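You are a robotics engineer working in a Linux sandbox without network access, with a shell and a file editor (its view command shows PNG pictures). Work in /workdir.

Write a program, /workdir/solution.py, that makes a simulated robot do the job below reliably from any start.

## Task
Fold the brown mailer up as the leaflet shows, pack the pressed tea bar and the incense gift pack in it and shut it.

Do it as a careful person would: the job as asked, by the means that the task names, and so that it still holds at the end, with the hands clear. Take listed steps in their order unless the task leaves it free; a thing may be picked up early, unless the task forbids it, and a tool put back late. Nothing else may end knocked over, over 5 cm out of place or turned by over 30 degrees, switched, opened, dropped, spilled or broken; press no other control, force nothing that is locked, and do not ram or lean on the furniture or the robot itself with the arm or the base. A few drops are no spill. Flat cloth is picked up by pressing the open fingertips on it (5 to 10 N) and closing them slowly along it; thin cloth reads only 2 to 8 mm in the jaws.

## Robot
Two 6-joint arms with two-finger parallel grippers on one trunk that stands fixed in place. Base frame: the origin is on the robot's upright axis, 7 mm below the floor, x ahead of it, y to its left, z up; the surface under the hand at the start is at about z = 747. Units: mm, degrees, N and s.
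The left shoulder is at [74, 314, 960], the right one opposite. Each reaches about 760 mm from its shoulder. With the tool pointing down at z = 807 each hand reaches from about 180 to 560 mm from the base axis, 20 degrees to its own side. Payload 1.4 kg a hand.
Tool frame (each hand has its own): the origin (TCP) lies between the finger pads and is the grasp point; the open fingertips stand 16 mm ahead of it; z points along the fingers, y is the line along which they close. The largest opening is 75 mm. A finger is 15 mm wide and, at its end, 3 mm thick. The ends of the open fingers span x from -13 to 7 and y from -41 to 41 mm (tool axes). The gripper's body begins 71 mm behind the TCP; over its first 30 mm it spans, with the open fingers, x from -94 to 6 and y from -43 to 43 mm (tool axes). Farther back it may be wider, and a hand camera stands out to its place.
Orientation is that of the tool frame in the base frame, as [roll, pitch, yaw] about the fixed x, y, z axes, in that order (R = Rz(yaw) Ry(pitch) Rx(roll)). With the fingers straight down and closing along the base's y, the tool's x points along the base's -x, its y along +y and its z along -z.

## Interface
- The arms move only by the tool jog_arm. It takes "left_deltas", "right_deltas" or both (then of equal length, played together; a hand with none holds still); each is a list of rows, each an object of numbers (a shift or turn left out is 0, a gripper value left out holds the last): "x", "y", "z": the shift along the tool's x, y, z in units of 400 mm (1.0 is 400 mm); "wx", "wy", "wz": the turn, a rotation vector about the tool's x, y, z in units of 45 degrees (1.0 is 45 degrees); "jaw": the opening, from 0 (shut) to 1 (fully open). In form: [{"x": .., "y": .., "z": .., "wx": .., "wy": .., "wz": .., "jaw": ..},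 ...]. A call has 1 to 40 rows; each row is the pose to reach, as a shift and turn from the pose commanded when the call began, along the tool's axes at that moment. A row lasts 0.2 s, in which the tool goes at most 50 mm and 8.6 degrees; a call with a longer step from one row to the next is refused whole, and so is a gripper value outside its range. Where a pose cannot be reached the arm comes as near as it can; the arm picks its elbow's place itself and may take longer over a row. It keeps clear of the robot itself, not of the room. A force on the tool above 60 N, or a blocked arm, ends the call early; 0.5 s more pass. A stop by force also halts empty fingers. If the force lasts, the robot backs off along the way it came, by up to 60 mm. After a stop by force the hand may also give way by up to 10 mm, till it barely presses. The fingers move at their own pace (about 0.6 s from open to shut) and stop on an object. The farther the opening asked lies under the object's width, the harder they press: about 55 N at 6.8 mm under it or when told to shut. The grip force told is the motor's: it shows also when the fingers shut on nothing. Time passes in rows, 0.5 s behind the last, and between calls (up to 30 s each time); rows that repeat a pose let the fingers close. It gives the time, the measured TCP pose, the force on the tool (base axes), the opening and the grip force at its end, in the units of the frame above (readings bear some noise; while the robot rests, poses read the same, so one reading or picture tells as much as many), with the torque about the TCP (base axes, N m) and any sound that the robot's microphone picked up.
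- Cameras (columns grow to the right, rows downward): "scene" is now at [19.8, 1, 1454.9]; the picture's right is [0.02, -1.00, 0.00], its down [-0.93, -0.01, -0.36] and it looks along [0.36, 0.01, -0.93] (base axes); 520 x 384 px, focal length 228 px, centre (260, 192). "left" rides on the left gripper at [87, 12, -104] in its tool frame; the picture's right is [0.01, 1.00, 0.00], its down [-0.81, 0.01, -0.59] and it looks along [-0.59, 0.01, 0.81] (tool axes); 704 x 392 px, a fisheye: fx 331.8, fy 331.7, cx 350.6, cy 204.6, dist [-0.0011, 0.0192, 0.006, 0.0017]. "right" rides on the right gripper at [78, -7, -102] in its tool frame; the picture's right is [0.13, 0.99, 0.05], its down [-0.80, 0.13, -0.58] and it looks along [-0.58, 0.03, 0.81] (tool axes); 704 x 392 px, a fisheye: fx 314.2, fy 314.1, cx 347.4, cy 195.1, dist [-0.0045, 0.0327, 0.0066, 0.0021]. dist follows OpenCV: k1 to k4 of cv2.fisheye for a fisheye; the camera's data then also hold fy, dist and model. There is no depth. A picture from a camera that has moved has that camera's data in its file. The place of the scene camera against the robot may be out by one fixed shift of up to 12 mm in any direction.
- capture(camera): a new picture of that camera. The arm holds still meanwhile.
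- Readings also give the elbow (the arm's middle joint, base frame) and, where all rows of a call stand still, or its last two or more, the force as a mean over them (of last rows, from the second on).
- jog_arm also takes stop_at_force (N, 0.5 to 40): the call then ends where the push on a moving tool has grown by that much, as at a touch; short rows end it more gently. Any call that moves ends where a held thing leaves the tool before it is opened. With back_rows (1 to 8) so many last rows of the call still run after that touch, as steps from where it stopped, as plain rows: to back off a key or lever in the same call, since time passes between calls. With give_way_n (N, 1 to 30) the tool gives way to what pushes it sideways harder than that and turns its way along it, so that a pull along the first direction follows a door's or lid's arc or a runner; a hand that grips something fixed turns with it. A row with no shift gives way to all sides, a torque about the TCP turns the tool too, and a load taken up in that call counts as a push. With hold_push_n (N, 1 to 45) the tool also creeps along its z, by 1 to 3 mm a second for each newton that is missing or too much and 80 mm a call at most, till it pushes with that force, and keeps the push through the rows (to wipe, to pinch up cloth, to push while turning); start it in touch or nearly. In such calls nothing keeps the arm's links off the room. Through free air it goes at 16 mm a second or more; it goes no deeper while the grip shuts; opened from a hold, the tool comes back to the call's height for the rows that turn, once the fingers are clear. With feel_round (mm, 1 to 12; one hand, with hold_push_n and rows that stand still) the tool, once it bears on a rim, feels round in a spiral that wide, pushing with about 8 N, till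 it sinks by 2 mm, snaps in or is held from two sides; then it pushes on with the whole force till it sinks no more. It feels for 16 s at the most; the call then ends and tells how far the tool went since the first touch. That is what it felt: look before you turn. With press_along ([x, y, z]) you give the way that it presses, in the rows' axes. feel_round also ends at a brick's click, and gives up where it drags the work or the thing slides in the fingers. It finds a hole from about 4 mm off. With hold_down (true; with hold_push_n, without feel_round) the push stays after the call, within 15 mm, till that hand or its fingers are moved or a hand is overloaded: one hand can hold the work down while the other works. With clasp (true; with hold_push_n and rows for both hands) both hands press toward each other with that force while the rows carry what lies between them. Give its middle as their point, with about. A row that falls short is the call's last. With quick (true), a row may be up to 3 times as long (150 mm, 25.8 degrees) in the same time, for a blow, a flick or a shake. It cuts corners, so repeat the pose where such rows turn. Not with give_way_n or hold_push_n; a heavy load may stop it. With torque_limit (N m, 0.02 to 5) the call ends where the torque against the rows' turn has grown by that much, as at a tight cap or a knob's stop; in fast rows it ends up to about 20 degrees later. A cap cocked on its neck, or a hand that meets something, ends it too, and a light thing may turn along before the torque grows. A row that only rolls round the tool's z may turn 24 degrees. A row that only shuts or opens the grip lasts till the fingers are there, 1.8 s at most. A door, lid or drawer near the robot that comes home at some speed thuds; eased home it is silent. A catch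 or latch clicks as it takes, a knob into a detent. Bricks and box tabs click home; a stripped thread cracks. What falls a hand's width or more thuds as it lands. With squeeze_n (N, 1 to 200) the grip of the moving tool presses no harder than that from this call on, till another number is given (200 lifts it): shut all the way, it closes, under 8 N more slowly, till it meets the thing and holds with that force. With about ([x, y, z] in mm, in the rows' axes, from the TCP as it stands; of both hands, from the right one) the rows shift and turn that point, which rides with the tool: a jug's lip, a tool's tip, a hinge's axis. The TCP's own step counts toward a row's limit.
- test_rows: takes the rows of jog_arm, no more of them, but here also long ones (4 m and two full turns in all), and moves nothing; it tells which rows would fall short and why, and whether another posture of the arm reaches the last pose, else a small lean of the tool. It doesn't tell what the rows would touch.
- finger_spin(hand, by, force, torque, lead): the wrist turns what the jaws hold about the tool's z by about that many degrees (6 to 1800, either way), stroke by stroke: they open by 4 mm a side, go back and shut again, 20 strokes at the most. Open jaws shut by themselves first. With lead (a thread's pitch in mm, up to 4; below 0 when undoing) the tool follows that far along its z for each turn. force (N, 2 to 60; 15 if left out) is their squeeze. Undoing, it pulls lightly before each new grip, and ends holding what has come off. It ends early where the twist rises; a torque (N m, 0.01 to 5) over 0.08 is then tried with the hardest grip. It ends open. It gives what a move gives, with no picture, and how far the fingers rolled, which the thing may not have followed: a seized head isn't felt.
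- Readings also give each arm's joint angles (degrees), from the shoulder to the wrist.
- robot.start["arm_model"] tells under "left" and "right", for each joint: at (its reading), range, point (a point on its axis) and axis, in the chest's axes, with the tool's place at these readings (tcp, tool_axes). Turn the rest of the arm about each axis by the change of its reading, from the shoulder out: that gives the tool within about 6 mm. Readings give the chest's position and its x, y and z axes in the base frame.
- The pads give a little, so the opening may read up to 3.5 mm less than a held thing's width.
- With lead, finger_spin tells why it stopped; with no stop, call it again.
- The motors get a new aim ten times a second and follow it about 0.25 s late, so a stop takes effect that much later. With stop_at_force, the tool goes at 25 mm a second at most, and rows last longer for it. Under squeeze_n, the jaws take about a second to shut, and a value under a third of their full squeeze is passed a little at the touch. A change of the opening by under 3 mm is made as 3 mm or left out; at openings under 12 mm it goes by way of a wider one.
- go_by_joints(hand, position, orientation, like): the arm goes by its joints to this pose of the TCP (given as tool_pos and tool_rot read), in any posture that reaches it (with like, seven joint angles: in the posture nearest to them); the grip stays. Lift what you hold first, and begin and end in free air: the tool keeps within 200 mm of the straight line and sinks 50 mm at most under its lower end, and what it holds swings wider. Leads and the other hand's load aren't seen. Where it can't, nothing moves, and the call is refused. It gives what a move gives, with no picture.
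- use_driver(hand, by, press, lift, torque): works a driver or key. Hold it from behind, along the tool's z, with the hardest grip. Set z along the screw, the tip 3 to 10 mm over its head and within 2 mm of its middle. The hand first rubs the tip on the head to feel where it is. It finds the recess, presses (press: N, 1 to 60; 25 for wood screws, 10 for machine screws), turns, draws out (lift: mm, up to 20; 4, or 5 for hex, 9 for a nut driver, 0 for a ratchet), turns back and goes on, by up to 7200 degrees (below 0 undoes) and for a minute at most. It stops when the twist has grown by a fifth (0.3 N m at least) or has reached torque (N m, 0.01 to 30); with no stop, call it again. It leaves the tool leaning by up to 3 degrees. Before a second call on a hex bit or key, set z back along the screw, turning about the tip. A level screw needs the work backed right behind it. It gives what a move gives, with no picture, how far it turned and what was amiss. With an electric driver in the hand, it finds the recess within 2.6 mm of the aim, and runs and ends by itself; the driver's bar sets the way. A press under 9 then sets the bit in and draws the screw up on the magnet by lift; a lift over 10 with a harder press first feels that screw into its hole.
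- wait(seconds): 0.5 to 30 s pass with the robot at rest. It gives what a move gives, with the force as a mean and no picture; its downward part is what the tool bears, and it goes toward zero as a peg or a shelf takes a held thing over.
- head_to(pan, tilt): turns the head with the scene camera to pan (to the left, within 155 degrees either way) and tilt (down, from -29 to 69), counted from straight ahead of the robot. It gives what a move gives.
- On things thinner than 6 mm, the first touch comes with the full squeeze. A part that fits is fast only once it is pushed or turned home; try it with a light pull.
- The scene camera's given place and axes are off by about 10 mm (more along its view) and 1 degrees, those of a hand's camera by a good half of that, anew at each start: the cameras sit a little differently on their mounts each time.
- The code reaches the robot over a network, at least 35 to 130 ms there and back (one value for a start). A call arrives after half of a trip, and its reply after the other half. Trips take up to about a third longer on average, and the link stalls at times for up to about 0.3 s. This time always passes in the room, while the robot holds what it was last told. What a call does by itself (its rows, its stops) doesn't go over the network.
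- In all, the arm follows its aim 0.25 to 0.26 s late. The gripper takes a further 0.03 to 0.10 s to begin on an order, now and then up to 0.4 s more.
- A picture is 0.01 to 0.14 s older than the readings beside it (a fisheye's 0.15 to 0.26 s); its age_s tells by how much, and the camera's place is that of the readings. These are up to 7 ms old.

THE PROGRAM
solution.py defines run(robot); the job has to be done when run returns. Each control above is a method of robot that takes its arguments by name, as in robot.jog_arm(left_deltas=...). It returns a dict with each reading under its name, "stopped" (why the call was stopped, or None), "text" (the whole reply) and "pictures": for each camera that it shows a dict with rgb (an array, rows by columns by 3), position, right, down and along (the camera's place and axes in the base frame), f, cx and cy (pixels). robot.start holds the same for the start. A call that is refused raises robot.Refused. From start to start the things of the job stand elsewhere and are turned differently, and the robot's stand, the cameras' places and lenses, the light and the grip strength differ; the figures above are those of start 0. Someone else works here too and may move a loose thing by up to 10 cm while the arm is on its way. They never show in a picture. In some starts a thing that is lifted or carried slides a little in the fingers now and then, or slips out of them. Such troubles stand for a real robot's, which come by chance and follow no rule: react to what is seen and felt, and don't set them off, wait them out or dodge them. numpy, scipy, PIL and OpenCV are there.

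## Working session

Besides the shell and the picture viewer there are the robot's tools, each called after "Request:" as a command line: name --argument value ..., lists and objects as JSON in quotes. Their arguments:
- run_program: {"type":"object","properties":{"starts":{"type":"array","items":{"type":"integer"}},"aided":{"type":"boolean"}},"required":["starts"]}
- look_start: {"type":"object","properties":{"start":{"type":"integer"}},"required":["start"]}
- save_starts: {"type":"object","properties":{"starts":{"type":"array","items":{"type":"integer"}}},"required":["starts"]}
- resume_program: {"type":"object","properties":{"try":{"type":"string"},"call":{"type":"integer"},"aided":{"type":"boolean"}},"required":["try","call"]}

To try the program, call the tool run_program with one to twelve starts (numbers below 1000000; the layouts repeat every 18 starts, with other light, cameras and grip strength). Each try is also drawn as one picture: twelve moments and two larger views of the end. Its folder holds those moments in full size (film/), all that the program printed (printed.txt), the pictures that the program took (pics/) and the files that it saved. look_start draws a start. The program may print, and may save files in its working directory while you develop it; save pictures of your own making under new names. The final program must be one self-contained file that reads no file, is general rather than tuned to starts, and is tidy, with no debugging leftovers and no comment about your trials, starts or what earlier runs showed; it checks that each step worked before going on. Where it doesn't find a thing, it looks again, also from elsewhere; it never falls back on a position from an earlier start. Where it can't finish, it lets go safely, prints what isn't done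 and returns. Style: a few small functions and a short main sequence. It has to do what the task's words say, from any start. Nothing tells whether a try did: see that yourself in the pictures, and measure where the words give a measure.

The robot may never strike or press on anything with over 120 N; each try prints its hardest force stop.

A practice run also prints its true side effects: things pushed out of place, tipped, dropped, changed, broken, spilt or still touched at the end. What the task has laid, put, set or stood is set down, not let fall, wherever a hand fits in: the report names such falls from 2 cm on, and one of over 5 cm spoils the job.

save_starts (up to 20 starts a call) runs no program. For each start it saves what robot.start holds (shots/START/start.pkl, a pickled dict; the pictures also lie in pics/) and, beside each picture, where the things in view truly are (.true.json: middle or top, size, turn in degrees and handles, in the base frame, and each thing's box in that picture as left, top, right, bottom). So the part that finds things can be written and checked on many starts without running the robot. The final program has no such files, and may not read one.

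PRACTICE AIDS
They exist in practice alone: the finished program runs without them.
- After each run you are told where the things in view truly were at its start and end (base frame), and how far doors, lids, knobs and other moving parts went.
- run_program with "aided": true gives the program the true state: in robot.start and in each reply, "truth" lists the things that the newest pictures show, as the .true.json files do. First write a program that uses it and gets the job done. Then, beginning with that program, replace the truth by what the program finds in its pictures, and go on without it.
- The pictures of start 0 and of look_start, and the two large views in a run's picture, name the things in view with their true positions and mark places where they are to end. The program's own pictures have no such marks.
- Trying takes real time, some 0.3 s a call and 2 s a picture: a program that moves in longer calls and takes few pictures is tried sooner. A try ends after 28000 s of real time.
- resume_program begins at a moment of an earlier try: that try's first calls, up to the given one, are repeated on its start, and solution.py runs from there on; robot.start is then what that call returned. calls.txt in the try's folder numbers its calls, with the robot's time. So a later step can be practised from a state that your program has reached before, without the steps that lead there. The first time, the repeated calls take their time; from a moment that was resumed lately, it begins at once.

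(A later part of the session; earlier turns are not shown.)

Request:
run_program --starts '[17,15,6,10]' --aided true

```text
start 17: the program ran to its end; ended at 862 s after 399 calls; force stops 0; side effects: none; picture: runs/049_start17/film.png
truly, at the start (base frame, mm): brown mailer middle [395.0, 37.0, 735.0], turned -88.0 degrees; pressed tea bar middle [402.0, 321.0, 743.0], turned -76.0 degrees; brown mailer inside top [399.0, 37.0, 736.0], turned -88.0 degrees; incense gift pack middle [464.0, -356.0, 742.0], turned -45.0 degrees; brown mailer right inner wall middle [402.0, -156.0, 735.0], turned to 0.0 degrees (shut 90.0, open 0.0); brown mailer left outer wall middle [391.0, 165.0, 735.0], turned to -0.0 degrees (shut 90.0, open 0.0); brown mailer right wall top middle [401.0, -124.0, 735.0], turned to 0.0 degrees (shut 90.0, open 0.0); brown mailer left wall top middle [390.0, 198.0, 735.0], turned to 0.0 degrees (shut 90.0, open 0.0); brown mailer left front ear middle [309.0, 153.0, 735.0], turned to -0.0 degrees (shut 90.0, open 0.0); brown mailer right outer wall middle [400.0, -91.0, 735.0], turned to -0.0 degrees (shut 90.0, open 0.0); brown mailer left inner wall middle [388.0, 230.0, 735.0], turned to 0.0 degrees (shut 90.0, open 0.0); brown mailer right front ear middle [317.0, -84.0, 735.0], turned to -0.0 degrees (shut 90.0, open 0.0); brown mailer left back ear middle [473.0, 158.0, 735.0], turned to 0.0 degrees (shut 90.0, open 0.0); brown mailer right back ear middle [482.0, -79.0, 735.0], turned to 0.0 degrees (shut 90.0, open 0.0); brown mailer front wall middle [312.0, 34.0, 735.0], turned to 0.0 degrees (shut 90.0, open 0.0); brown mailer back wall middle [479.0, 40.0, 735.0], turned to -0.0 degrees (shut 90.0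, open 0.0)
truly, at the end (base frame, mm): brown mailer middle [282.0, -128.0, 735.0], turned -123.0 degrees; pressed tea bar middle [397.0, 407.0, 743.0], turned 1.0 degrees; brown mailer inside top [285.0, -130.0, 736.0], turned -123.0 degrees; incense gift pack middle [470.0, -385.0, 742.0], turned -31.0 degrees; brown mailer right lid wing middle [266.0, -247.0, 847.0], turned to 0.0 degrees (shut 90.0, open 0.0); brown mailer left inner wall middle [387.0, 35.0, 736.0], turned to 0.3 degrees (shut 90.0, open 0.0); brown mailer left wall top middle [369.0, 8.0, 735.0], turned to 0.5 degrees (shut 90.0, open 0.0); brown mailer left lid wing middle [384.0, -64.0, 847.0], turned to -1.3 degrees (shut 90.0, open 0.0); brown mailer left front ear middle [308.0, -30.0, 764.0], turned to 87.4 degrees (shut 90.0, open 0.0); brown mailer left outer wall middle [351.0, -20.0, 735.0], turned to 0.3 degrees (shut 90.0, open 0.0); brown mailer left back ear middle [360.0, -62.0, 762.0], turned to 84.0 degrees (shut 90.0, open 0.0); brown mailer right wall top middle [231.0, -208.0, 794.0], turned to 90.4 degrees (shut 90.0, open 0.0); brown mailer right outer wall middle [229.0, -210.0, 765.0], turned to 89.5 degrees (shut 90.0, open 0.0); brown mailer right inner wall middle [233.0, -204.0, 765.0], turned to 88.9 degrees (shut 90.0, open 0.0); brown mailer lid middle [325.0, -155.0, 846.0], turned to 0.4 degrees (shut 90.0, open 0.0); brown mailer tuck flap middle [318.0, -150.0, 923.0], turned to 14.7 degrees (shut 90.0, open 0.0)
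truly, parts that move: brown mailer right inner wall turns from 90 (shut) to 0 (open) degrees: 0 at the start, 0 to 106.3 on the way, 88.9 at the end; brown mailer left outer wall turns from 90 (shut) to 0 (open) degrees: -0 at the start, -0 to 4 on the way, 0.3 at the end; brown mailer right wall top turns from 90 (shut) to 0 (open) degrees: 0 at the start, 0 to 98.9 on the way, 90.4 at the end; brown mailer left wall top turns from 90 (shut) to 0 (open) degrees: 0 at the start, 0 to 0.5 on the way, 0.5 at the end; brown mailer left front ear turns from 90 (shut) to 0 (open) degrees: -0 at the start, -17.3 to 147.2 on the way, 87.4 at the end; brown mailer right outer wall turns from 90 (shut) to 0 (open) degrees: -0 at the start, -0 to 90.4 on the way, 89.5 at the end; brown mailer left inner wall turns from 90 (shut) to 0 (open) degrees: 0 at the start, 0 to 0.3 on the way, 0.3 at the end; brown mailer right front ear turns from 90 (shut) to 0 (open) degrees: -0 at the start, -17.3 to 148.2 on the way, 89.4 at the end
Backing off: the mailer has moved
Backing off: the mailer has moved
Backing off: a hand fell short
Backing off: a hand fell short
Backing off: a hand fell short
Backing off: a hand fell short
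Backing off: a hand fell short
Backing off: a hand fell short

start 15: the program ran to its end; ended at 209 s after 150 calls; force stops 0; side effects: none; picture: runs/049_start15/film.png
truly, at the start (base frame, mm): brown mailer middle [311.0, -31.0, 749.0], turned -88.0 degrees; pressed tea bar middle [225.0, 351.0, 756.0], turned -180.0 degrees; brown mailer inside top [315.0, -31.0, 750.0], turned -88.0 degrees; incense gift pack middle [577.0, -173.0, 756.0], turned 33.0 degrees; brown mailer left inner wall middle [303.0, 162.0, 749.0], turned to 0.0 degrees (shut 90.0, open 0.0); brown mailer left wall top middle [304.0, 130.0, 749.0], turned to 0.0 degrees (shut 90.0, open 0.0); brown mailer left outer wall middle [306.0, 97.0, 749.0], turned to -0.0 degrees (shut 90.0, open 0.0); brown mailer left back ear middle [388.0, 91.0, 749.0], turned to 0.0 degrees (shut 90.0, open 0.0); brown mailer left front ear middle [224.0, 84.0, 749.0], turned to -0.0 degrees (shut 90.0, open 0.0); brown mailer left lid wing middle [472.0, 84.0, 749.0], turned to 0.0 degrees (shut 90.0, open 0.0); brown mailer right inner wall middle [318.0, -224.0, 749.0], turned to 0.0 degrees (shut 90.0, open 0.0); brown mailer back wall middle [394.0, -28.0, 749.0], turned to -0.0 degrees (shut 90.0, open 0.0); brown mailer lid middle [476.0, -24.0, 749.0], turned to -0.0 degrees (shut 90.0, open 0.0); brown mailer right wall top middle [317.0, -192.0, 749.0], turned to 0.0 degrees (shut 90.0, open 0.0); brown mailer front wall middle [228.0, -34.0, 749.0], turned to 0.0 degrees (shut 90.0, open 0.0); brown mailer right outer wall middle [316.0, -159.0, 749.0], turned to -0.0 degrees (shut 90.0, open 0.0)
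truly, at the end (base frame, mm): brown mailer middle [311.0, -31.0, 749.0], turned -88.0 degrees; pressed tea bar middle [397.0, 402.0, 756.0], turned 135.0 degrees; brown mailer inside top [315.0, -31.0, 750.0], turned -88.0 degrees; incense gift pack middle [392.0, -410.0, 756.0], turned 0.0 degrees; brown mailer right inner wall middle [318.0, -224.0, 749.0], turned to 0.0 degrees (shut 90.0, open 0.0); brown mailer left inner wall middle [303.0, 162.0, 749.0], turned to 0.0 degrees (shut 90.0, open 0.0); brown mailer right wall top middle [317.0, -192.0, 749.0], turned to 0.0 degrees (shut 90.0, open 0.0); brown mailer left wall top middle [304.0, 130.0, 749.0], turned to 0.0 degrees (shut 90.0, open 0.0); brown mailer right outer wall middle [316.0, -159.0, 749.0], turned to -0.0 degrees (shut 90.0, open 0.0); brown mailer left outer wall middle [306.0, 97.0, 749.0], turned to -0.0 degrees (shut 90.0, open 0.0); brown mailer left back ear middle [388.0, 91.0, 749.0], turned to 0.0 degrees (shut 90.0, open 0.0); brown mailer right back ear middle [398.0, -146.0, 749.0], turned to 0.0 degrees (shut 90.0, open 0.0); brown mailer right front ear middle [233.0, -153.0, 749.0], turned to -0.0 degrees (shut 90.0, open 0.0); brown mailer left front ear middle [224.0, 84.0, 749.0], turned to -0.0 degrees (shut 90.0, open 0.0); brown mailer left lid wing middle [472.0, 84.0, 749.0], turned to 0.0 degrees (shut 90.0, open 0.0); brown mailer right lid wing middle [481.0, -133.0, 749.0], turned to 0.0 degrees (shut 90.0, open 0.0)
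truly, parts that move: brown mailer left inner wall turns from 90 (shut) to 0 (open) degrees: 0 at the start, 0 to 0 on the way, 0 at the end; brown mailer left wall top turns from 90 (shut) to 0 (open) degrees: 0 at the start, 0 to 0 on the way, 0 at the end; brown mailer left outer wall turns from 90 (shut) to 0 (open) degrees: -0 at the start, -0 to -0 on the way, -0 at the end; brown mailer left back ear turns from 90 (shut) to 0 (open) degrees: 0 at the start, 0 to 0 on the way, 0 at the end; brown mailer left front ear turns from 90 (shut) to 0 (open) degrees: -0 at the start, -0 to -0 on the way, -0 at the end; brown mailer left lid wing turns from 90 (shut) to 0 (open) degrees: 0 at the start, 0 to 0 on the way, 0 at the end; brown mailer right inner wall turns from 90 (shut) to 0 (open) degrees: 0 at the start, 0 to 0 on the way, 0 at the end; brown mailer back wall turns from 90 (shut) to 0 (open) degrees: -0 at the start, -0 to -0 on the way, -0 at the end
Backing off: a hand fell short
Backing off: a hand fell short
Backing off: a hand fell short
Backing off: a hand fell short

start 6: the program ran to its end; ended at 1256 s after 493 calls; force stops 0; side effects: none; picture: runs/049_start6/film.png
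truly, at the start (base frame, mm): brown mailer middle [414.0, -38.0, 744.0], turned 109.0 degrees; pressed tea bar middle [328.0, -416.0, 751.0], turned 93.0 degrees; brown mailer inside top [411.0, -40.0, 745.0], turned 109.0 degrees; incense gift pack middle [479.0, 216.0, 751.0], turned -154.0 degrees; brown mailer left lid wing middle [293.0, -195.0, 744.0], turned to 0.0 degrees (shut 90.0, open 0.0); brown mailer left back ear middle [375.0, -177.0, 744.0], turned to 0.0 degrees (shut 90.0, open 0.0); brown mailer lid middle [258.0, -92.0, 744.0], turned to -0.0 degrees (shut 90.0, open 0.0); brown mailer left wall top middle [467.0, -191.0, 744.0], turned to 0.0 degrees (shut 90.0, open 0.0); brown mailer left outer wall middle [456.0, -159.0, 744.0], turned to -0.0 degrees (shut 90.0, open 0.0); brown mailer left inner wall middle [477.0, -221.0, 744.0], turned to 0.0 degrees (shut 90.0, open 0.0); brown mailer back wall middle [335.0, -66.0, 744.0], turned to -0.0 degrees (shut 90.0, open 0.0); brown mailer tuck flap middle [184.0, -118.0, 744.0], turned to -0.0 degrees (shut 90.0, open 0.0); brown mailer left front ear middle [531.0, -124.0, 744.0], turned to -0.0 degrees (shut 90.0, open 0.0); leaflet middle [637.0, -280.0, 875.0], turned -114.0 degrees; brown mailer right lid wing middle [222.0, 10.0, 744.0], turned to 0.0 degrees (shut 90.0, open 0.0); brown mailer right back ear middle [298.0, 47.0, 744.0], turned to 0.0 degrees (shut 90.0, open 0.0)
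truly, at the end (base frame, mm): brown mailer middle [380.0, 17.0, 744.0], turned -91.0 degrees; pressed tea bar middle [328.0, -416.0, 751.0], turned 93.0 degrees; brown mailer inside top [384.0, 17.0, 745.0], turned -91.0 degrees; incense gift pack middle [364.0, 408.0, 751.0], turned -179.0 degrees; brown mailer left lid wing middle [450.0, 125.0, 855.0], turned to 0.3 degrees (shut 90.0, open 0.0); brown mailer left inner wall middle [382.0, 210.0, 746.0], turned to 0.6 degrees (shut 90.0, open 0.0); brown mailer right lid wing middle [448.0, -93.0, 855.0], turned to -1.1 degrees (shut 90.0, open 0.0); brown mailer right wall top middle [378.0, -132.0, 773.0], turned to 108.0 degrees (shut 90.0, open 0.0); brown mailer left wall top middle [381.0, 178.0, 745.0], turned to 0.9 degrees (shut 90.0, open 0.0); brown mailer right outer wall middle [378.0, -108.0, 757.0], turned to 26.6 degrees (shut 90.0, open 0.0); brown mailer right inner wall middle [378.0, -104.0, 762.0], turned to 73.5 degrees (shut 90.0, open 0.0); brown mailer left outer wall middle [381.0, 145.0, 744.0], turned to 0.5 degrees (shut 90.0, open 0.0); brown mailer left back ear middle [415.0, 112.0, 775.0], turned to 87.7 degrees (shut 90.0, open 0.0); leaflet middle [637.0, -280.0, 875.0], turned -114.0 degrees; brown mailer right back ear middle [413.0, -75.0, 775.0], turned to 99.4 degrees (shut 90.0, open 0.0); brown mailer left front ear middle [348.0, 113.0, 774.0], turned to 87.6 degrees (shut 90.0, open 0.0)
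truly, parts that move: brown mailer left lid wing turns from 90 (shut) to 0 (open) degrees: 0 at the start, 0 to 0.3 on the way, 0.3 at the end; brown mailer left back ear turns from 90 (shut) to 0 (open) degrees: 0 at the start, -7.1 to 146.9 on the way, 87.7 at the end; brown mailer lid turns from 90 (shut) to 0 (open) degrees: -0 at the start, -6.6 to 0.4 on the way, -0.4 at the end; brown mailer left wall top turns from 90 (shut) to 0 (open) degrees: 0 at the start, -0.1 to 0.9 on the way, 0.9 at the end; brown mailer left outer wall turns from 90 (shut) to 0 (open) degrees: -0 at the start, -0 to 9 on the way, 0.5 at the end; brown mailer left inner wall turns from 90 (shut) to 0 (open) degrees: 0 at the start, 0 to 0.7 on the way, 0.6 at the end; brown mailer back wall turns from 90 (shut) to 0 (open) degrees: -0 at the start, -0.3 to 139.5 on the way, 87.7 at the end; brown mailer tuck flap turns from 90 (shut) to 0 (open) degrees: -0 at the start, -0 to 33 on the way, 12.4 at the end

start 10: the program ran to its end; ended at 1139 s after 486 calls; force stops 0; side effects: none; picture: runs/049_start10/film.png
truly, at the start (base frame, mm): brown mailer middle [409.0, -34.0, 750.0], turned -145.0 degrees; pressed tea bar middle [349.0, 276.0, 757.0], turned 57.0 degrees; brown mailer inside top [411.0, -37.0, 751.0], turned -145.0 degrees; incense gift pack middle [490.0, -360.0, 757.0], turned 176.0 degrees; brown mailer right front ear middle [265.0, -34.0, 750.0], turned to -0.0 degrees (shut 90.0, open 0.0); brown mailer front wall middle [361.0, 34.0, 750.0], turned to 0.0 degrees (shut 90.0, open 0.0); brown mailer right outer wall middle [304.0, -107.0, 750.0], turned to -0.0 degrees (shut 90.0, open 0.0); brown mailer right wall top middle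 [277.0, -126.0, 750.0], turned to 0.0 degrees (shut 90.0, open 0.0); brown mailer right inner wall middle [251.0, -144.0, 750.0], turned to 0.0 degrees (shut 90.0, open 0.0); brown mailer right back ear middle [359.0, -169.0, 750.0], turned to 0.0 degrees (shut 90.0, open 0.0); brown mailer left front ear middle [459.0, 101.0, 750.0], turned to -0.0 degrees (shut 90.0, open 0.0); brown mailer right lid wing middle [415.0, -232.0, 750.0], turned to 0.0 degrees (shut 90.0, open 0.0); brown mailer back wall middle [457.0, -102.0, 750.0], turned to -0.0 degrees (shut 90.0, open 0.0); brown mailer left outer wall middle [514.0, 39.0, 750.0], turned to -0.0 degrees (shut 90.0, open 0.0); brown mailer lid middle [504.0, -170.0, 750.0], turned to -0.0 degrees (shut 90.0, open 0.0); brown mailer left wall top middle [541.0, 58.0, 750.0], turned to 0.0 degrees (shut 90.0, open 0.0)
truly, at the end (base frame, mm): brown mailer middle [403.0, -6.0, 750.0], turned -81.0 degrees; pressed tea bar middle [375.0, 414.0, 757.0], turned 1.0 degrees; brown mailer inside top [407.0, -6.0, 751.0], turned -81.0 degrees; incense gift pack middle [382.0, -405.0, 757.0], turned -180.0 degrees; brown mailer left lid wing middle [458.0, 113.0, 860.0], turned to 0.1 degrees (shut 90.0, open 0.0); brown mailer left inner wall middle [371.0, 184.0, 752.0], turned to 0.3 degrees (shut 90.0, open 0.0); brown mailer right wall top middle [425.0, -139.0, 799.0], turned to 54.9 degrees (shut 90.0, open 0.0); brown mailer right inner wall middle [420.0, -112.0, 814.0], turned to 50.4 degrees (shut 90.0, open 0.0); brown mailer left wall top middle [376.0, 152.0, 751.0], turned to 0.5 degrees (shut 90.0, open 0.0); brown mailer right lid wing middle [493.0, -101.0, 860.0], turned to 0.1 degrees (shut 90.0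, open 0.0); brown mailer right outer wall middle [422.0, -122.0, 773.0], turned to 51.1 degrees (shut 90.0, open 0.0); brown mailer left back ear middle [422.0, 95.0, 782.0], turned to 84.8 degrees (shut 90.0, open 0.0); brown mailer left outer wall middle [382.0, 120.0, 750.0], turned to 0.8 degrees (shut 90.0, open 0.0); brown mailer right front ear middle [387.0, -105.0, 779.0], turned to 90.6 degrees (shut 90.0, open 0.0); brown mailer right back ear middle [454.0, -96.0, 782.0], turned to 86.2 degrees (shut 90.0, open 0.0); brown mailer left front ear middle [356.0, 81.0, 779.0], turned to 92.4 degrees (shut 90.0, open 0.0)
truly, parts that move: brown mailer right front ear turns from 90 (shut) to 0 (open) degrees: -0 at the start, -20.4 to 151.6 on the way, 90.6 at the end; brown mailer front wall turns from 90 (shut) to 0 (open) degrees: 0 at the start, 0 to 145.4 on the way, 90.4 at the end; brown mailer right outer wall turns from 90 (shut) to 0 (open) degrees: -0 at the start, -0 to 90.4 on the way, 51.1 at the end; brown mailer right wall top turns from 90 (shut) to 0 (open) degrees: 0 at the start, 0 to 98.2 on the way, 54.9 at the end; brown mailer right inner wall turns from 90 (shut) to 0 (open) degrees: 0 at the start, 0 to 93.4 on the way, 50.4 at the end; brown mailer right back ear turns from 90 (shut) to 0 (open) degrees: 0 at the start, -3.9 to 144.1 on the way, 86.2 at the end; brown mailer left front ear turns from 90 (shut) to 0 (open) degrees: -0 at the start, -20.4 to 154.3 on the way, 92.4 at the end; brown mailer right lid wing turns from 90 (shut) to 0 (open) degrees: 0 at the start, 0 to 0.1 on the way, 0.1 at the end
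```

```bash
cd /workdir && ./o 049_start17; ./o 049_start15
```

```text
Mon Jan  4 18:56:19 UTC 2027
#### /workdir/runs/049_start17
== find the blank t 1.1
places [384.   0.] [438.   0.]
cal [-8.7 -1.1 -3.6] [14] [0.4 0.9 0.8 0.9 0.4 0.4]
MARK cal 41
== make room for it t 76.3
good pressed tea bar Good(middle=array([393.9, 320.5, 731.4]), way=array([-0.2,  1. ,  0. ]), length=80.98889923095703, width=32.952537536621094) True [61.]
> move_aside pressed tea bar @47
pick pressed tea bar left Good(middle=array([394.2, 320.8, 731.4]), way=array([-0.2,  1. ,  0. ]), length=81.00247955322266, width=32.996429443359375) 0 43.2
   closer Good(middle=array([395.7, 320.9, 731.4]), way=array([-0.2,  1. ,  0. ]), length=86.41524505615234, width=40.663307189941406)
   gap 43.4
aside [388.  408.  736.4] [-1.  0.  0.]
   gap 43.4
   gap 43.4
good pressed tea bar Good(middle=array([389.3, 407. , 731.4]), way=array([1., 0., 0.]), length=79.42724609375, width=34.06414794921875) True [147.2]
good incense gift pack Good(middle=array([ 457.8, -356.9,  731.4]), way=array([-0.7,  0.7,  0. ]), length=103.66783142089844, width=24.31572723388672) True [126.9]
  look 72 pics 24 (902, [0, 0, 0]) [387.   35.9] -88 err [-8.  -1.1] 0.1  | true 
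MARK room 73
== fold up the front and back walls t 115.3
> raise_front @73
pry left [-30.  -54.    1.5] [-1.  0.  0.]
push left [-30.  -54.    1.5] [-1.  0.  0.] 8
  look 106 pics 28 (995, [0, 0, 0]) [388.6  35.3] -89 err [-9.4 -1.7] -0.0  | true F=66
MARK front 107
carry left [-25, -1] 13
  look 118 pics 32 (719, [0, 0, 0]) [377.9 -32.7] -15 err [-8.1 -1.7] 0.2  | true 
carry right [-25, -1] 3
  look 129 pics 36 (711, [0, 0, 0]) [387.8 -38.9] -1 err [-8.2 -1.9] 0.4  | true 
> overfold_front @129
  look 147 pics 40 (711, [0, 0, 0]) [387.3 -38.8] -1 err [-8.7 -1.8] 0.3  | true F=82
MARK side 148
> raise_back @148
  look 171 pics 44 (528, [0, 1715, 0]) [389.  -56.6] -2 err [-9.  -1.6] 0.7 B=-4 Lid=7 Tk=-5 | true F=79 B=61 Tk=13
> overfold_back @171
  look 186 pics 48 (527, [0, 1837, 0]) [389.2 -59.5] -2 err [-8.8 -1.5] 0.8 Rfe=13 Lfe=5 Lw=6 | true F=86 B=79 Rfe=-6 Lfe=-6
MARK back 187
== fold in the ears t 441.2
carry right [70, -1] 11
  look 198 pics 52 (899, [0, 0, 0]) [340.  -15.2] -74 err [-9.  -1.2] 0.3  | true B=76 Rfe=-4
carry left [-25, -1] 4
MISHAP the mailer has moved
  look 208 pics 56 (528, [0, 0, 0]) [ 291.9 -152.1] -67 err [-9.1 -2.1] 0.1  | true B=80
carry right [70, 1] 10
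  look 219 pics 60 (892, [0, 0, 0]) [396.3  13.1] -90 err [-8.7 -1.9] -0.1  | true B=76
> fold_ear back ear 1 @223
> fold_ear front ear 1 @232
  look 246 pics 64 (834, [0, 0, 0]) [396.3  13.3] -90 err [-8.7 -1.7] -0.1  | true F=80 B=70 Rfe=89 Rbe=86
> fold_ear back ear -1 @250
> fold_ear front ear -1 @259
  look 273 pics 68 (835, [0, 0, 0]) [396.5  13.1] -90 err [-8.5 -0.9] -0.1 Lfe=9 | true Lfe=88 Lbe=85
MARK ears 274
== roll the side walls over them t 663.0
> get_under 1 @274
> press_ears -1 @282
> roll_side 1 @285
294 r[83.8 -0.2 24.8] F[1 0 1] g12.7/8 | Ri=104 Rt=71 Lbe=85 F=87 B=82 M(405, 23, 735, -91, 0) stopped in row 4 (right hand): the held thing left the tool; the commanded pose is now the measured one
> press_home 1 @300
304 r[ 82.1 -24.   58. ] F[-1 -2 22] g39.6/0 | Rt=92 Ri=89 heard: click, click
  look 310 pics 74 (964, [0, 0, 0]) [397.   19.5] -91 err [-9.  -2.5] 0.3 Rbe=-4 Ri=6 Lfe=9 | true F=88 B=87 Rbe=89 Ro=90 Rt=90 Ri=89
MARK side1 311
carry left [-25, -1] 2
MISHAP the mailer has moved
  look 321 pics 78 (512, [0, 0, 714]) [ 274.3 -130.1] -122 err [-7.7 -2.1] 0.5 Rbe=-5 Ri=5 Lfe=9 | true B=91
carry left [-70, -1] 12
326 l[-68.4 -58.7  63.7] F[-1 -2  0] g70.1/0 |  left hand out of reach, approached as far as the arm can: row 3 (row 3: the arm would meet the robot's body; short by 4.0 mm and 0.0 degrees)
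MISHAP a hand fell short
  look 334 pics 82 (554, [0, 0, 400]) [ 273.7 -130.3] -123 err [-8.3 -2.3] 0.4 Rbe=-6 Ri=5 Lfe=9 | true 
carry left [-70, -1] 12
339 l[-67.7 -58.6  64.5] F[-1 -1  1] g70.1/0 |  left hand out of reach, approached as far as the arm can: row 3 (row 3: the arm would meet the robot's body; short by 4.0 mm and 0.0 degrees)
MISHAP a hand fell short
  look 347 pics 86 (557, [0, 0, 432]) [ 273.6 -130.1] -123 err [-8.4 -2.1] 0.3 Rbe=-6 Ri=5 Lfe=9 Lbe=-4 | true 
carry left [-70, -1] 12
352 l[-68.9 -58.1  63.6] F[0 0 1] g69.8/0 |  left hand out of reach, approached as far as the arm can: row 3 (row 3: the arm would meet the robot's body; short by 3.0 mm and 0.0 degrees)
MISHAP a hand fell short
  look 360 pics 90 (556, [0, 0, 411]) [ 273.4 -130.1] -123 err [-8.6 -2.1] 0.3 Rbe=-6 Ri=5 Lfe=9 Lbe=-5 | true 
carry left [-70, -1] 12
365 l[-70.2 -59.2  64.1] F[0 0 1] g69.8/0 |  left hand out of reach, approached as far as the arm can: row 4 (row 4: the arm would meet the robot's body; short by 11.0 mm and 0.0 degrees)
MISHAP a hand fell short
  look 373 pics 94 (554, [0, 0, 436]) [ 273.6 -130.2] -123 err [-8.4 -2.2] 0.4 Rbe=-7 Ri=5 Lfe=9 Lbe=-6 | true 
carry left [-70, -1] 12
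378 l[-67.5 -58.7  64.2] F[0 0 0] g70.1/0 |  left hand out of reach, approached as far as the arm can: row 4 (row 4: the arm would meet the robot's body; short by 10.0 mm and 0.0 degrees)
MISHAP a hand fell short
  look 386 pics 98 (559, [0, 0, 427]) [ 273.7 -130.2] -123 err [-8.3 -2.2] 0.4 Rbe=-7 Ri=5 Lfe=9 Lbe=-7 | true 
carry left [-70, -1] 12
391 l[-68.5 -59.2  63. ] F[-1 -1  0] g70.1/0 |  left hand out of reach, approached as far as the arm can: row 4 (row 4: the arm would meet the robot's body; short by 10.0 mm and 0.0 degrees)
MISHAP a hand fell short
  look 399 pics 102 (557, [0, 0, 399]) [ 273.7 -130.2] -123 err [-8.3 -2.2] 0.4 Rbe=-7 Ri=5 Lfe=9 Lbe=-7 | true 
Traceback (most recent call last):
  File "solution.py", line 1754, in run
    trial(c)
    ~~~~~^^^
  File "solution.py", line 1796, in trial
    steps(c); c.park(); c.wait(20); snap(c,'s')
    ~~~~~^^^
  File "solution.py", line 1790, in steps
    say('==', name, 't', c.reply['clock']); step(c)
                                            ~~~~^^^
  File "solution.py", line 1608, in close_sides
    carry(cell, cell.work_place, AWAY)
    ~~~~~^^^^^^^^^^^^^^^^^^^^^^^^^^^^^
  File "solution.py", line 1783, in g
    try: return f(c, *a, **k)
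                ~^^^^^^^^^^^^
  File "solution.py", line 1144, in carry
    raise Trouble('the mailer cannot be brought to the work place')
<run_path>.Trouble: the mailer cannot be brought to the work place

END 399 | true F=88 B=91 Tk=15 Rfe=89 Rbe=90 Ro=90 Rt=90 Ri=89 Lfe=87 Lbe=84
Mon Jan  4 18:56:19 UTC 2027
#### /workdir/runs/049_start15
== find the blank t 1.1
places [372.  -4.] [438.   0.]
cal [-9.6 -0.8 -2.1] [16] [0.5 0.7 0.6 0.8 0.6 0.6]
MARK cal 45
== make room for it t 80.0
good pressed tea bar Good(middle=array([240.3, 349.3, 746.9]), way=array([1., 0., 0.]), length=41.33672332763672, width=35.397117614746094) False [138.8]
> move_aside pressed tea bar @51
pick pressed tea bar left Good(middle=array([240.7, 349.3, 746.9]), way=array([-1., -0., -0.]), length=41.08629608154297, width=35.574764251708984) -30 20.5
   closer Good(middle=array([216.5, 354.5, 746.9]), way=array([-1.,  0.,  0.]), length=85.0, width=33.0)
   closer Good(middle=array([217. , 354.5, 746.9]), way=array([-1.,  0.,  0.]), length=86.0, width=33.0)
   gap 42.3
aside [388.  408.  754.9] [-0.6  0.6  0.5]
   gap 42.3
   gap 42.3
good pressed tea bar Good(middle=array([389.1, 400.6, 746.9]), way=array([-0.7,  0.7,  0. ]), length=85.55992126464844, width=34.4429931640625) True [165.7]
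good incense gift pack Good(middle=array([ 570. , -175.3,  746.9]), way=array([0.8, 0.6, 0. ]), length=104.21903228759766, width=16.390914916992188) False [23.5]
> move_aside incense gift pack @75
pick incense gift pack right Good(middle=array([ 570.1, -174.8,  746.9]), way=array([-0.8, -0.5, -0. ]), length=104.33544921875, width=15.379813194274902) 15 17.0
   closer Good(middle=array([ 573.7, -172.4,  746.9]), way=array([0.8, 0.5, 0. ]), length=107.89930725097656, width=29.3527889251709)
   gap 35.7
aside [ 388.  -412.   753.4] [-1.   0.  -0.3]
   gap 35.1
   gap 35.1
good incense gift pack Good(middle=array([ 383.6, -413.4,  746.9]), way=array([1., 0., 0.]), length=104.71647644042969, width=15.294889450073242) True [163.8]
  look 97 pics 31 (798, [0, 0, 0]) [301.8 -31.7] -88 err [-9.2 -0.7] 0.3  | true 
MARK room 98
== fold up the front and back walls t 143.6
> raise_front @98
pry left [ 65.  -54.    1.5] [-1.  0.  0.]
103 l[ 59.3 -84.7  74.8] F[-2 -1  0] g75.1/0 |  left hand out of reach, approached as far as the arm can: row 1 (row 1: the arm would meet the robot's body; short by 14.0 mm and 0.0 degrees)
MISHAP a hand fell short
  look 111 pics 35 (798, [0, 0, 0]) [301.8 -31.6] -88 err [-9.2 -0.6] 0.3  | true 
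> raise_front @111
pry left [ 65.  -54.    1.5] [-1.  0.  0.]
116 l[ 60.  -87.1  78.5] F[-3  0 -1] g75.1/0 |  left hand out of reach, approached as far as the arm can: row 1 (row 1: the arm would meet the robot's body; short by 15.0 mm and 0.0 degrees)
MISHAP a hand fell short
  look 124 pics 39 (798, [0, 0, 0]) [301.7 -31.6] -88 err [-9.3 -0.6] 0.3  | true 
> raise_front @124
pry left [ 65.  -54.    1.5] [-1.  0.  0.]
129 l[ 64.8 -84.3  76. ] F[-1 -1  0] g75.1/0 |  left hand out of reach, approached as far as the arm can: row 1 (row 1: the arm would meet the robot's body; short by 14.0 mm and 0.0 degrees)
MISHAP a hand fell short
  look 137 pics 43 (798, [0, 0, 0]) [301.7 -31.6] -88 err [-9.3 -0.6] 0.3  | true 
> raise_front @137
pry left [ 65.  -54.    1.5] [-1.  0.  0.]
142 l[ 64.8 -84.8  76.3] F[-1  0  1] g75.1/0 |  left hand out of reach, approached as far as the arm can: row 1 (row 1: the arm would meet the robot's body; short by 13.0 mm and 0.0 degrees)
MISHAP a hand fell short
  look 150 pics 47 (798, [0, 0, 0]) [301.7 -31.6] -88 err [-9.3 -0.6] 0.3  | true 
Traceback (most recent call last):
  File "solution.py", line 1754, in run
    trial(c)
    ~~~~~^^^
  File "solution.py", line 1796, in trial
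    steps(c); c.park(); c.wait(20); snap(c,'s')
    ~~~~~^^^
  File "solution.py", line 1790, in steps
    say('==', name, 't', c.reply['clock']); step(c)
                                            ~~~~^^^
  File "solution.py", line 1583, in fold_front_and_back
    fold(cell, raise_front, {'front': 66}, slack=16)
    ~~~~^^^^^^^^^^^^^^^^^^^^^^^^^^^^^^^^^^^^^^^^^^^^
  File "solution.py", line 1578, in fold
    raise Trouble('the card does not stay folded')
<run_path>.Trouble: the card does not stay folded

END 150 | true 
```

```bash
cd /workdir && grep -E "^(19[4-9]|20[0-5]|31[0-8]) " runs/049_start17/all.txt | cut -c1-220; ./o 049_start6 | sed -n '/== fold up/,$p' | grep -v "^  File\|^    " 
```

```text
194 r[ 70.1 -57.4  83.1] F[ 0  0 -3] g59.8/0 | F=86
195 l[-267.  105.  147.] F[ 1 -1  0] g74.9/0 r[272.2 -48.3 150.5] F[ 0  0 -2] g74.9/0 | 
199 r[269.3 -45.2 169.5] F[-1 -1 -1] g74.9/0 | 
200 r[ 342.8 -195.7  228.6] F[1 1 0] g74.9/0 | 
201 l[ -7.6 -29.9 115.9] F[-5  2 11] g70.1/1 | Lid=2 Tk=21 M(308, -150, 735, -69, 0) I(469, -384, 742, -32, 0)
203 l[-26.9 -54.2 153.3] F[ 0  0 -1] g74.9/0 | Tk=13 Lid=1 B=80 M(301, -150, 735, -67, 0) I(470, -385, 742, -31, 0)
204 r[ 342.8 -196.   230.6] F[0 0 0] g74.9/0 | 
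205 l[-265.3  108.2  150.3] F[1 2 1] g74.9/0 r[269.8 -51.5 148.4] F[0 0 0] g74.9/0 | 
311 | 
312 r[285.9  33.1 169.2] F[ 0  0 -1] g74.6/0 | 
313 r[ 421.4 -143.5  230.3] F[0 1 1] g74.6/0 | 
314 l[-17.2 -48.   87.7] F[-1  0  0] g70.1/0 | Lw=-1 B=91 M(286, -128, 735, -121, 0)
315 | M(282, -128, 735, -123, 0)
316 l[-25.5 -56.4 153.1] F[-1  0 -1] g74.9/0 | 
317 r[ 422.5 -143.7  231.4] F[-1  0 -1] g74.6/0 | 
318 l[-280.7   25.7  147.6] F[-1  2  0] g74.9/0 r[280.3  33.4 148.6] F[ 1 -2  0] g74.6/0 | 
== fold up the front and back walls t 115.1
> raise_front @75
pry right [-65.  -54.    1.5] [1. 0. 0.]
push right [-65.  -54.    1.5] [1. 0. 0.] 0
  look 108 pics 29 (786, [0, 0, 0]) [416.1 -38. ] 104 err [ 7.1 -2. ] 0.3  | true F=18
> raise_front @108
pry right [-65.  -54.    1.5] [1. 0. 0.]
push right [-65.  -54.    1.5] [1. 0. 0.] 0
  look 141 pics 33 (775, [0, 0, 0]) [411.5 -35.4] 100 err [ 6.5 -1.4] -0.4  | true F=24 Rfe=-2
> raise_front @141
pry right [-65.  -54.    1.5] [1. 0. 0.]
push right [-65.  -54.    1.5] [1. 0. 0.] 8
  look 173 pics 37 (715, [0, 0, 0]) [375.5 -10.7] 75 err [ 6.5 -1.7] -0.0  | true F=48
MARK front 174
carry left [70, -1] 5
  look 185 pics 41 (773, [0, 0, 0]) [425.3   2.7] 91 err [ 7.3 -1.3] -0.6  | true F=61
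carry left [70, 1] 15
  look 196 pics 45 (746, [0, 0, 0]) [378.   43.4] 181 err [ 6.  -0.6] -0.0  | true 
> overfold_front @196
  look 214 pics 49 (761, [0, 0, 0]) [378.   43.6] 181 err [ 6.  -0.4] -0.1 Lfe=4 | true F=81
MARK side 215
> raise_back @215
  look 238 pics 53 (509, [0, 0, 1805]) [379.1  54.8] 183 err [ 4.1 -0.2] -0.4 B=-6 Lid=10 Tk=-7 Rbe=4 | true F=75 B=64 Tk=12
> overfold_back @238
  look 253 pics 57 (533, [0, 0, 2350]) [380.6  56.1] 183 err [ 5.6 -1.9] -0.4 B=-5 Lid=7 Rbe=5 Lfe=5 | true F=85 B=82
MARK back 254
== fold in the ears t 668.5
carry left [-25, 1] 11
  look 265 pics 61 (1024, [0, 0, 0]) [337.6  19.1] -106 err [ 5.6 -1.9] -0.0  | true B=79
carry left [-25, -1] 4
  look 276 pics 65 (848, [0, 0, 0]) [382.7   7.8] -90 err [ 5.7 -1.2] 0.3  | true 
> fold_ear back ear 1 @280
> fold_ear front ear 1 @289
  look 303 pics 69 (833, [0, 0, 0]) [383.2   7.7] -90 err [ 6.2 -1.3] 0.3 Lfe=-4 | true F=80 B=71 Rfe=89 Rbe=86
> fold_ear back ear -1 @307
> fold_ear front ear -1 @316
  look 330 pics 73 (815, [0, 0, 0]) [383.4   7.6] -90 err [ 6.4 -1.4] -0.7 Lfe=4 | true F=78 Lfe=88 Lbe=84
MARK ears 331
== roll the side walls over them t 876.5
> get_under 1 @331
> press_ears -1 @339
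> roll_side 1 @342
> press_home 1 @356
  look 364 pics 79 (819, [0, 0, 0]) [390.6  76.9] -94 err [ 6.6 -1.1] 0.1 Ro=-46 Rt=-9 Ri=26 Lfe=5 | true F=84 B=82 Rbe=90 Ro=89 Lbe=88
carry left [-25, -1] 3
  look 375 pics 83 (809, [0, 0, 0]) [384.   10.4] -90 err [ 6.  -1.6] -0.7 Rt=-16 Ri=19 Lfe=5 | true B=79 Rbe=86 Ro=50
> press_ears -1 @375
> roll_side 1 @379
> press_home 1 @393
  look 401 pics 88 (851, [0, 0, 0]) [384.7  10.7] -90 err [ 5.7 -1.3] 0.1 Rt=-4 Lfe=4 | true B=82 Ro=52 Rt=55 Ri=44
> press_ears -1 @401
> roll_side 1 @405
> press_home 1 @419
  look 427 pics 93 (843, [0, 0, 0]) [386.5  11.5] -90 err [ 5.5 -0.5] -0.1 Rfe=-18 Rbe=-20 Rt=24 Ri=-10 Lfe=5 | true Rfe=111 Rbe=111 Ro=34 Rt=108 Ri=72
> get_under 1 @427
> press_ears -1 @435
> roll_side 1 @438
> press_home 1 @452
  look 460 pics 99 (879, [0, 0, 0]) [386.6  13.6] -91 err [ 5.6 -1.4] -0.6 Rfe=-5 Rbe=-6 Rt=32 Ri=-11 | true Rfe=100 Rbe=100 Ro=28 Ri=74
> get_under 1 @460
> press_ears -1 @468
> roll_side 1 @471
> press_home 1 @485
  look 493 pics 105 (877, [0, 0, 0]) [385.7  15.6] -91 err [ 5.7 -1.4] 0.2 Rbe=-4 Rt=32 Ri=-11 | true 
Traceback (most recent call last):
<run_path>.Trouble: the tabs of a side wall do not go into their slots

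END 493 | true F=85 B=83 Tk=12 Rfe=100 Rbe=99 Ro=27 Rt=108 Ri=74 Lfe=88 Lbe=88
```

```bash
cd /workdir && ./o 049_start10 | sed -n '/== fold up/,$p' | grep -v "^  File\|^    " | head -70
```

```text
== fold up the front and back walls t 135.5
> raise_front @92
pry right [ 30.  -54.    1.5] [1. 0. 0.]
push left [-30.  -54.    1.5] [1. 0. 0.] 8
  look 125 pics 32 (798, [0, 2, 0]) [430.2 -49.6] -154 err [ 8.2 -5.6] -0.7  | true F=53
MARK front 126
carry left [-25, 1] 9
  look 137 pics 36 (792, [0, 0, 0]) [384.3  21.6] -180 err [ 8.3 -5.4] -0.0  | true 
carry left [-25, 1] 2
  look 148 pics 40 (802, [0, 0, 0]) [387.4  21.1] -180 err [ 8.4 -5.9] -0.1  | true 
carry left [-25, 1] 2
  look 159 pics 44 (798, [0, 0, 0]) [385.8  21.7] -180 err [ 8.8 -5.3] -0.1  | true 
carry left [-25, 1] 2
  look 170 pics 48 (799, [0, 0, 0]) [385.7  24. ] -180 err [ 8.7 -5. ] -0.2 Rt=-6 Ri=-5 | true 
carry left [-25, 1] 2
  look 181 pics 52 (802, [0, 0, 0]) [386.6  24.2] -180 err [ 8.6 -5.8] -0.4 Rt=-7 Ri=-7 | true 
> overfold_front @181
  look 199 pics 56 (763, [0, 0, 0]) [387.4  24.6] -180 err [ 9.4 -5.4] -0.5 Rt=-8 Ri=-7 | true F=82
MARK side 200
> raise_back @200
  look 223 pics 60 (555, [0, 0, 1962]) [387.   43.5] -180 err [ 7.  -5.5] -1.2 Lid=6 Rbe=4 Rt=-7 Ri=-7 | true F=78 B=62 Tk=12
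> overfold_back @223
  look 238 pics 64 (541, [0, 0, 2431]) [388.4  46.4] -180 err [ 7.4 -6.6] -1.1 Rfe=4 Rbe=6 Rt=-8 Ri=-8 Lfe=15 Lbe=5 | true F=87 B=80 Rfe=-8 Lfe=-8
MARK back 239
== fold in the ears t 537.8
carry left [-25, 1] 12
  look 250 pics 68 (915, [0, 0, 0]) [341.5  16.6] -105 err [ 8.5 -6.4] -1.0  | true 
carry left [-25, -1] 3
  look 261 pics 72 (891, [0, 0, 0]) [392.5   5.6] -90 err [ 9.5 -6.4] -0.9  | true B=77
> fold_ear back ear 1 @265
> fold_ear front ear 1 @274
  look 288 pics 76 (858, [0, 0, 0]) [393.3   5.2] -90 err [ 9.3 -5.8] -0.8  | true F=84 B=69 Rfe=91 Rbe=86
> fold_ear back ear -1 @292
> fold_ear front ear -1 @301
  look 315 pics 80 (846, [0, 0, 0]) [394.1   6. ] -90 err [ 9.1 -6. ] -0.8 Lfe=5 | true F=81 Lfe=92 Lbe=85
MARK ears 316
== roll the side walls over them t 740.7
> get_under 1 @316
> press_ears -1 @324
> roll_side 1 @327
> press_home 1 @341
  look 349 pics 86 (868, [0, 0, 0]) [397.2  17.7] -91 err [ 9.2 -6.3] -0.3 Rt=-13 Ri=13 Lfe=6 | true F=87 B=80 Ro=47 Rt=55 Ri=50
> press_ears -1 @349
> roll_side 1 @353
> press_home 1 @367
  look 375 pics 91 (817, [0, 0, 0]) [417.1  26.6] -85 err [ 9.1 -6.4] -1.0 Rt=-6 Ri=6 Lfe=6 | true 
carry left [-25, -1] 2
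  look 386 pics 95 (906, [0, 0, 0]) [392.5   1.7] -90 err [ 9.5 -6.3] -0.7 Rt=-5 Ri=6 Lfe=6 | true B=78
> press_ears -1 @386
> roll_side 1 @390
> press_home 1 @404
  look 412 pics 100 (830, [0, 0, 0]) [411.7  12. ] -83 err [ 8.7 -6. ] -0.8 Tk=-4 Rt=-6 Ri=5 Lfe=6 | true B=80 Rfe=88 Ro=45
carry left [-25, -1] 2
  look 423 pics 104 (896, [0, 0, 0]) [392.5  -2. ] -90 err [ 9.5 -6. ] -1.0 Rt=-6 Ri=6 Lfe=6 | true B=78
> press_ears -1 @423
> roll_side 1 @427
> press_home 1 @441
  look 449 pics 109 (850, [0, 0, 0]) [411.9   9.8] -81 err [ 8.9 -6.2] -0.9 Tk=-5 Rt=-9 Ri=9 Lfe=6 | true B=80
carry left [-25, -1] 3
  look 460 pics 113 (903, [0, 0, 0]) [391.9 -13.5] -90 err [ 8.9 -6.5] -0.9 Rt=-9 Ri=9 Lfe=6 | true B=78
> press_ears -1 @460
> roll_side 1 @464
> press_home 1 @478
  look 486 pics 118 (862, [0, 0, 0]) [411.4 -12.7] -81 err [ 8.4 -6.7] -0.2 Rt=-15 Ri=40 Lfe=6 | true B=80 Rfe=91 Ro=51
Traceback (most recent call last):
<run_path>.Trouble: the tabs of a side wall do not go into their slots

END 486 | true F=87 B=80 Tk=13 Rfe=91 Rbe=86 Ro=51 Rt=55 Ri=50 Lfe=92 Lbe=85
```

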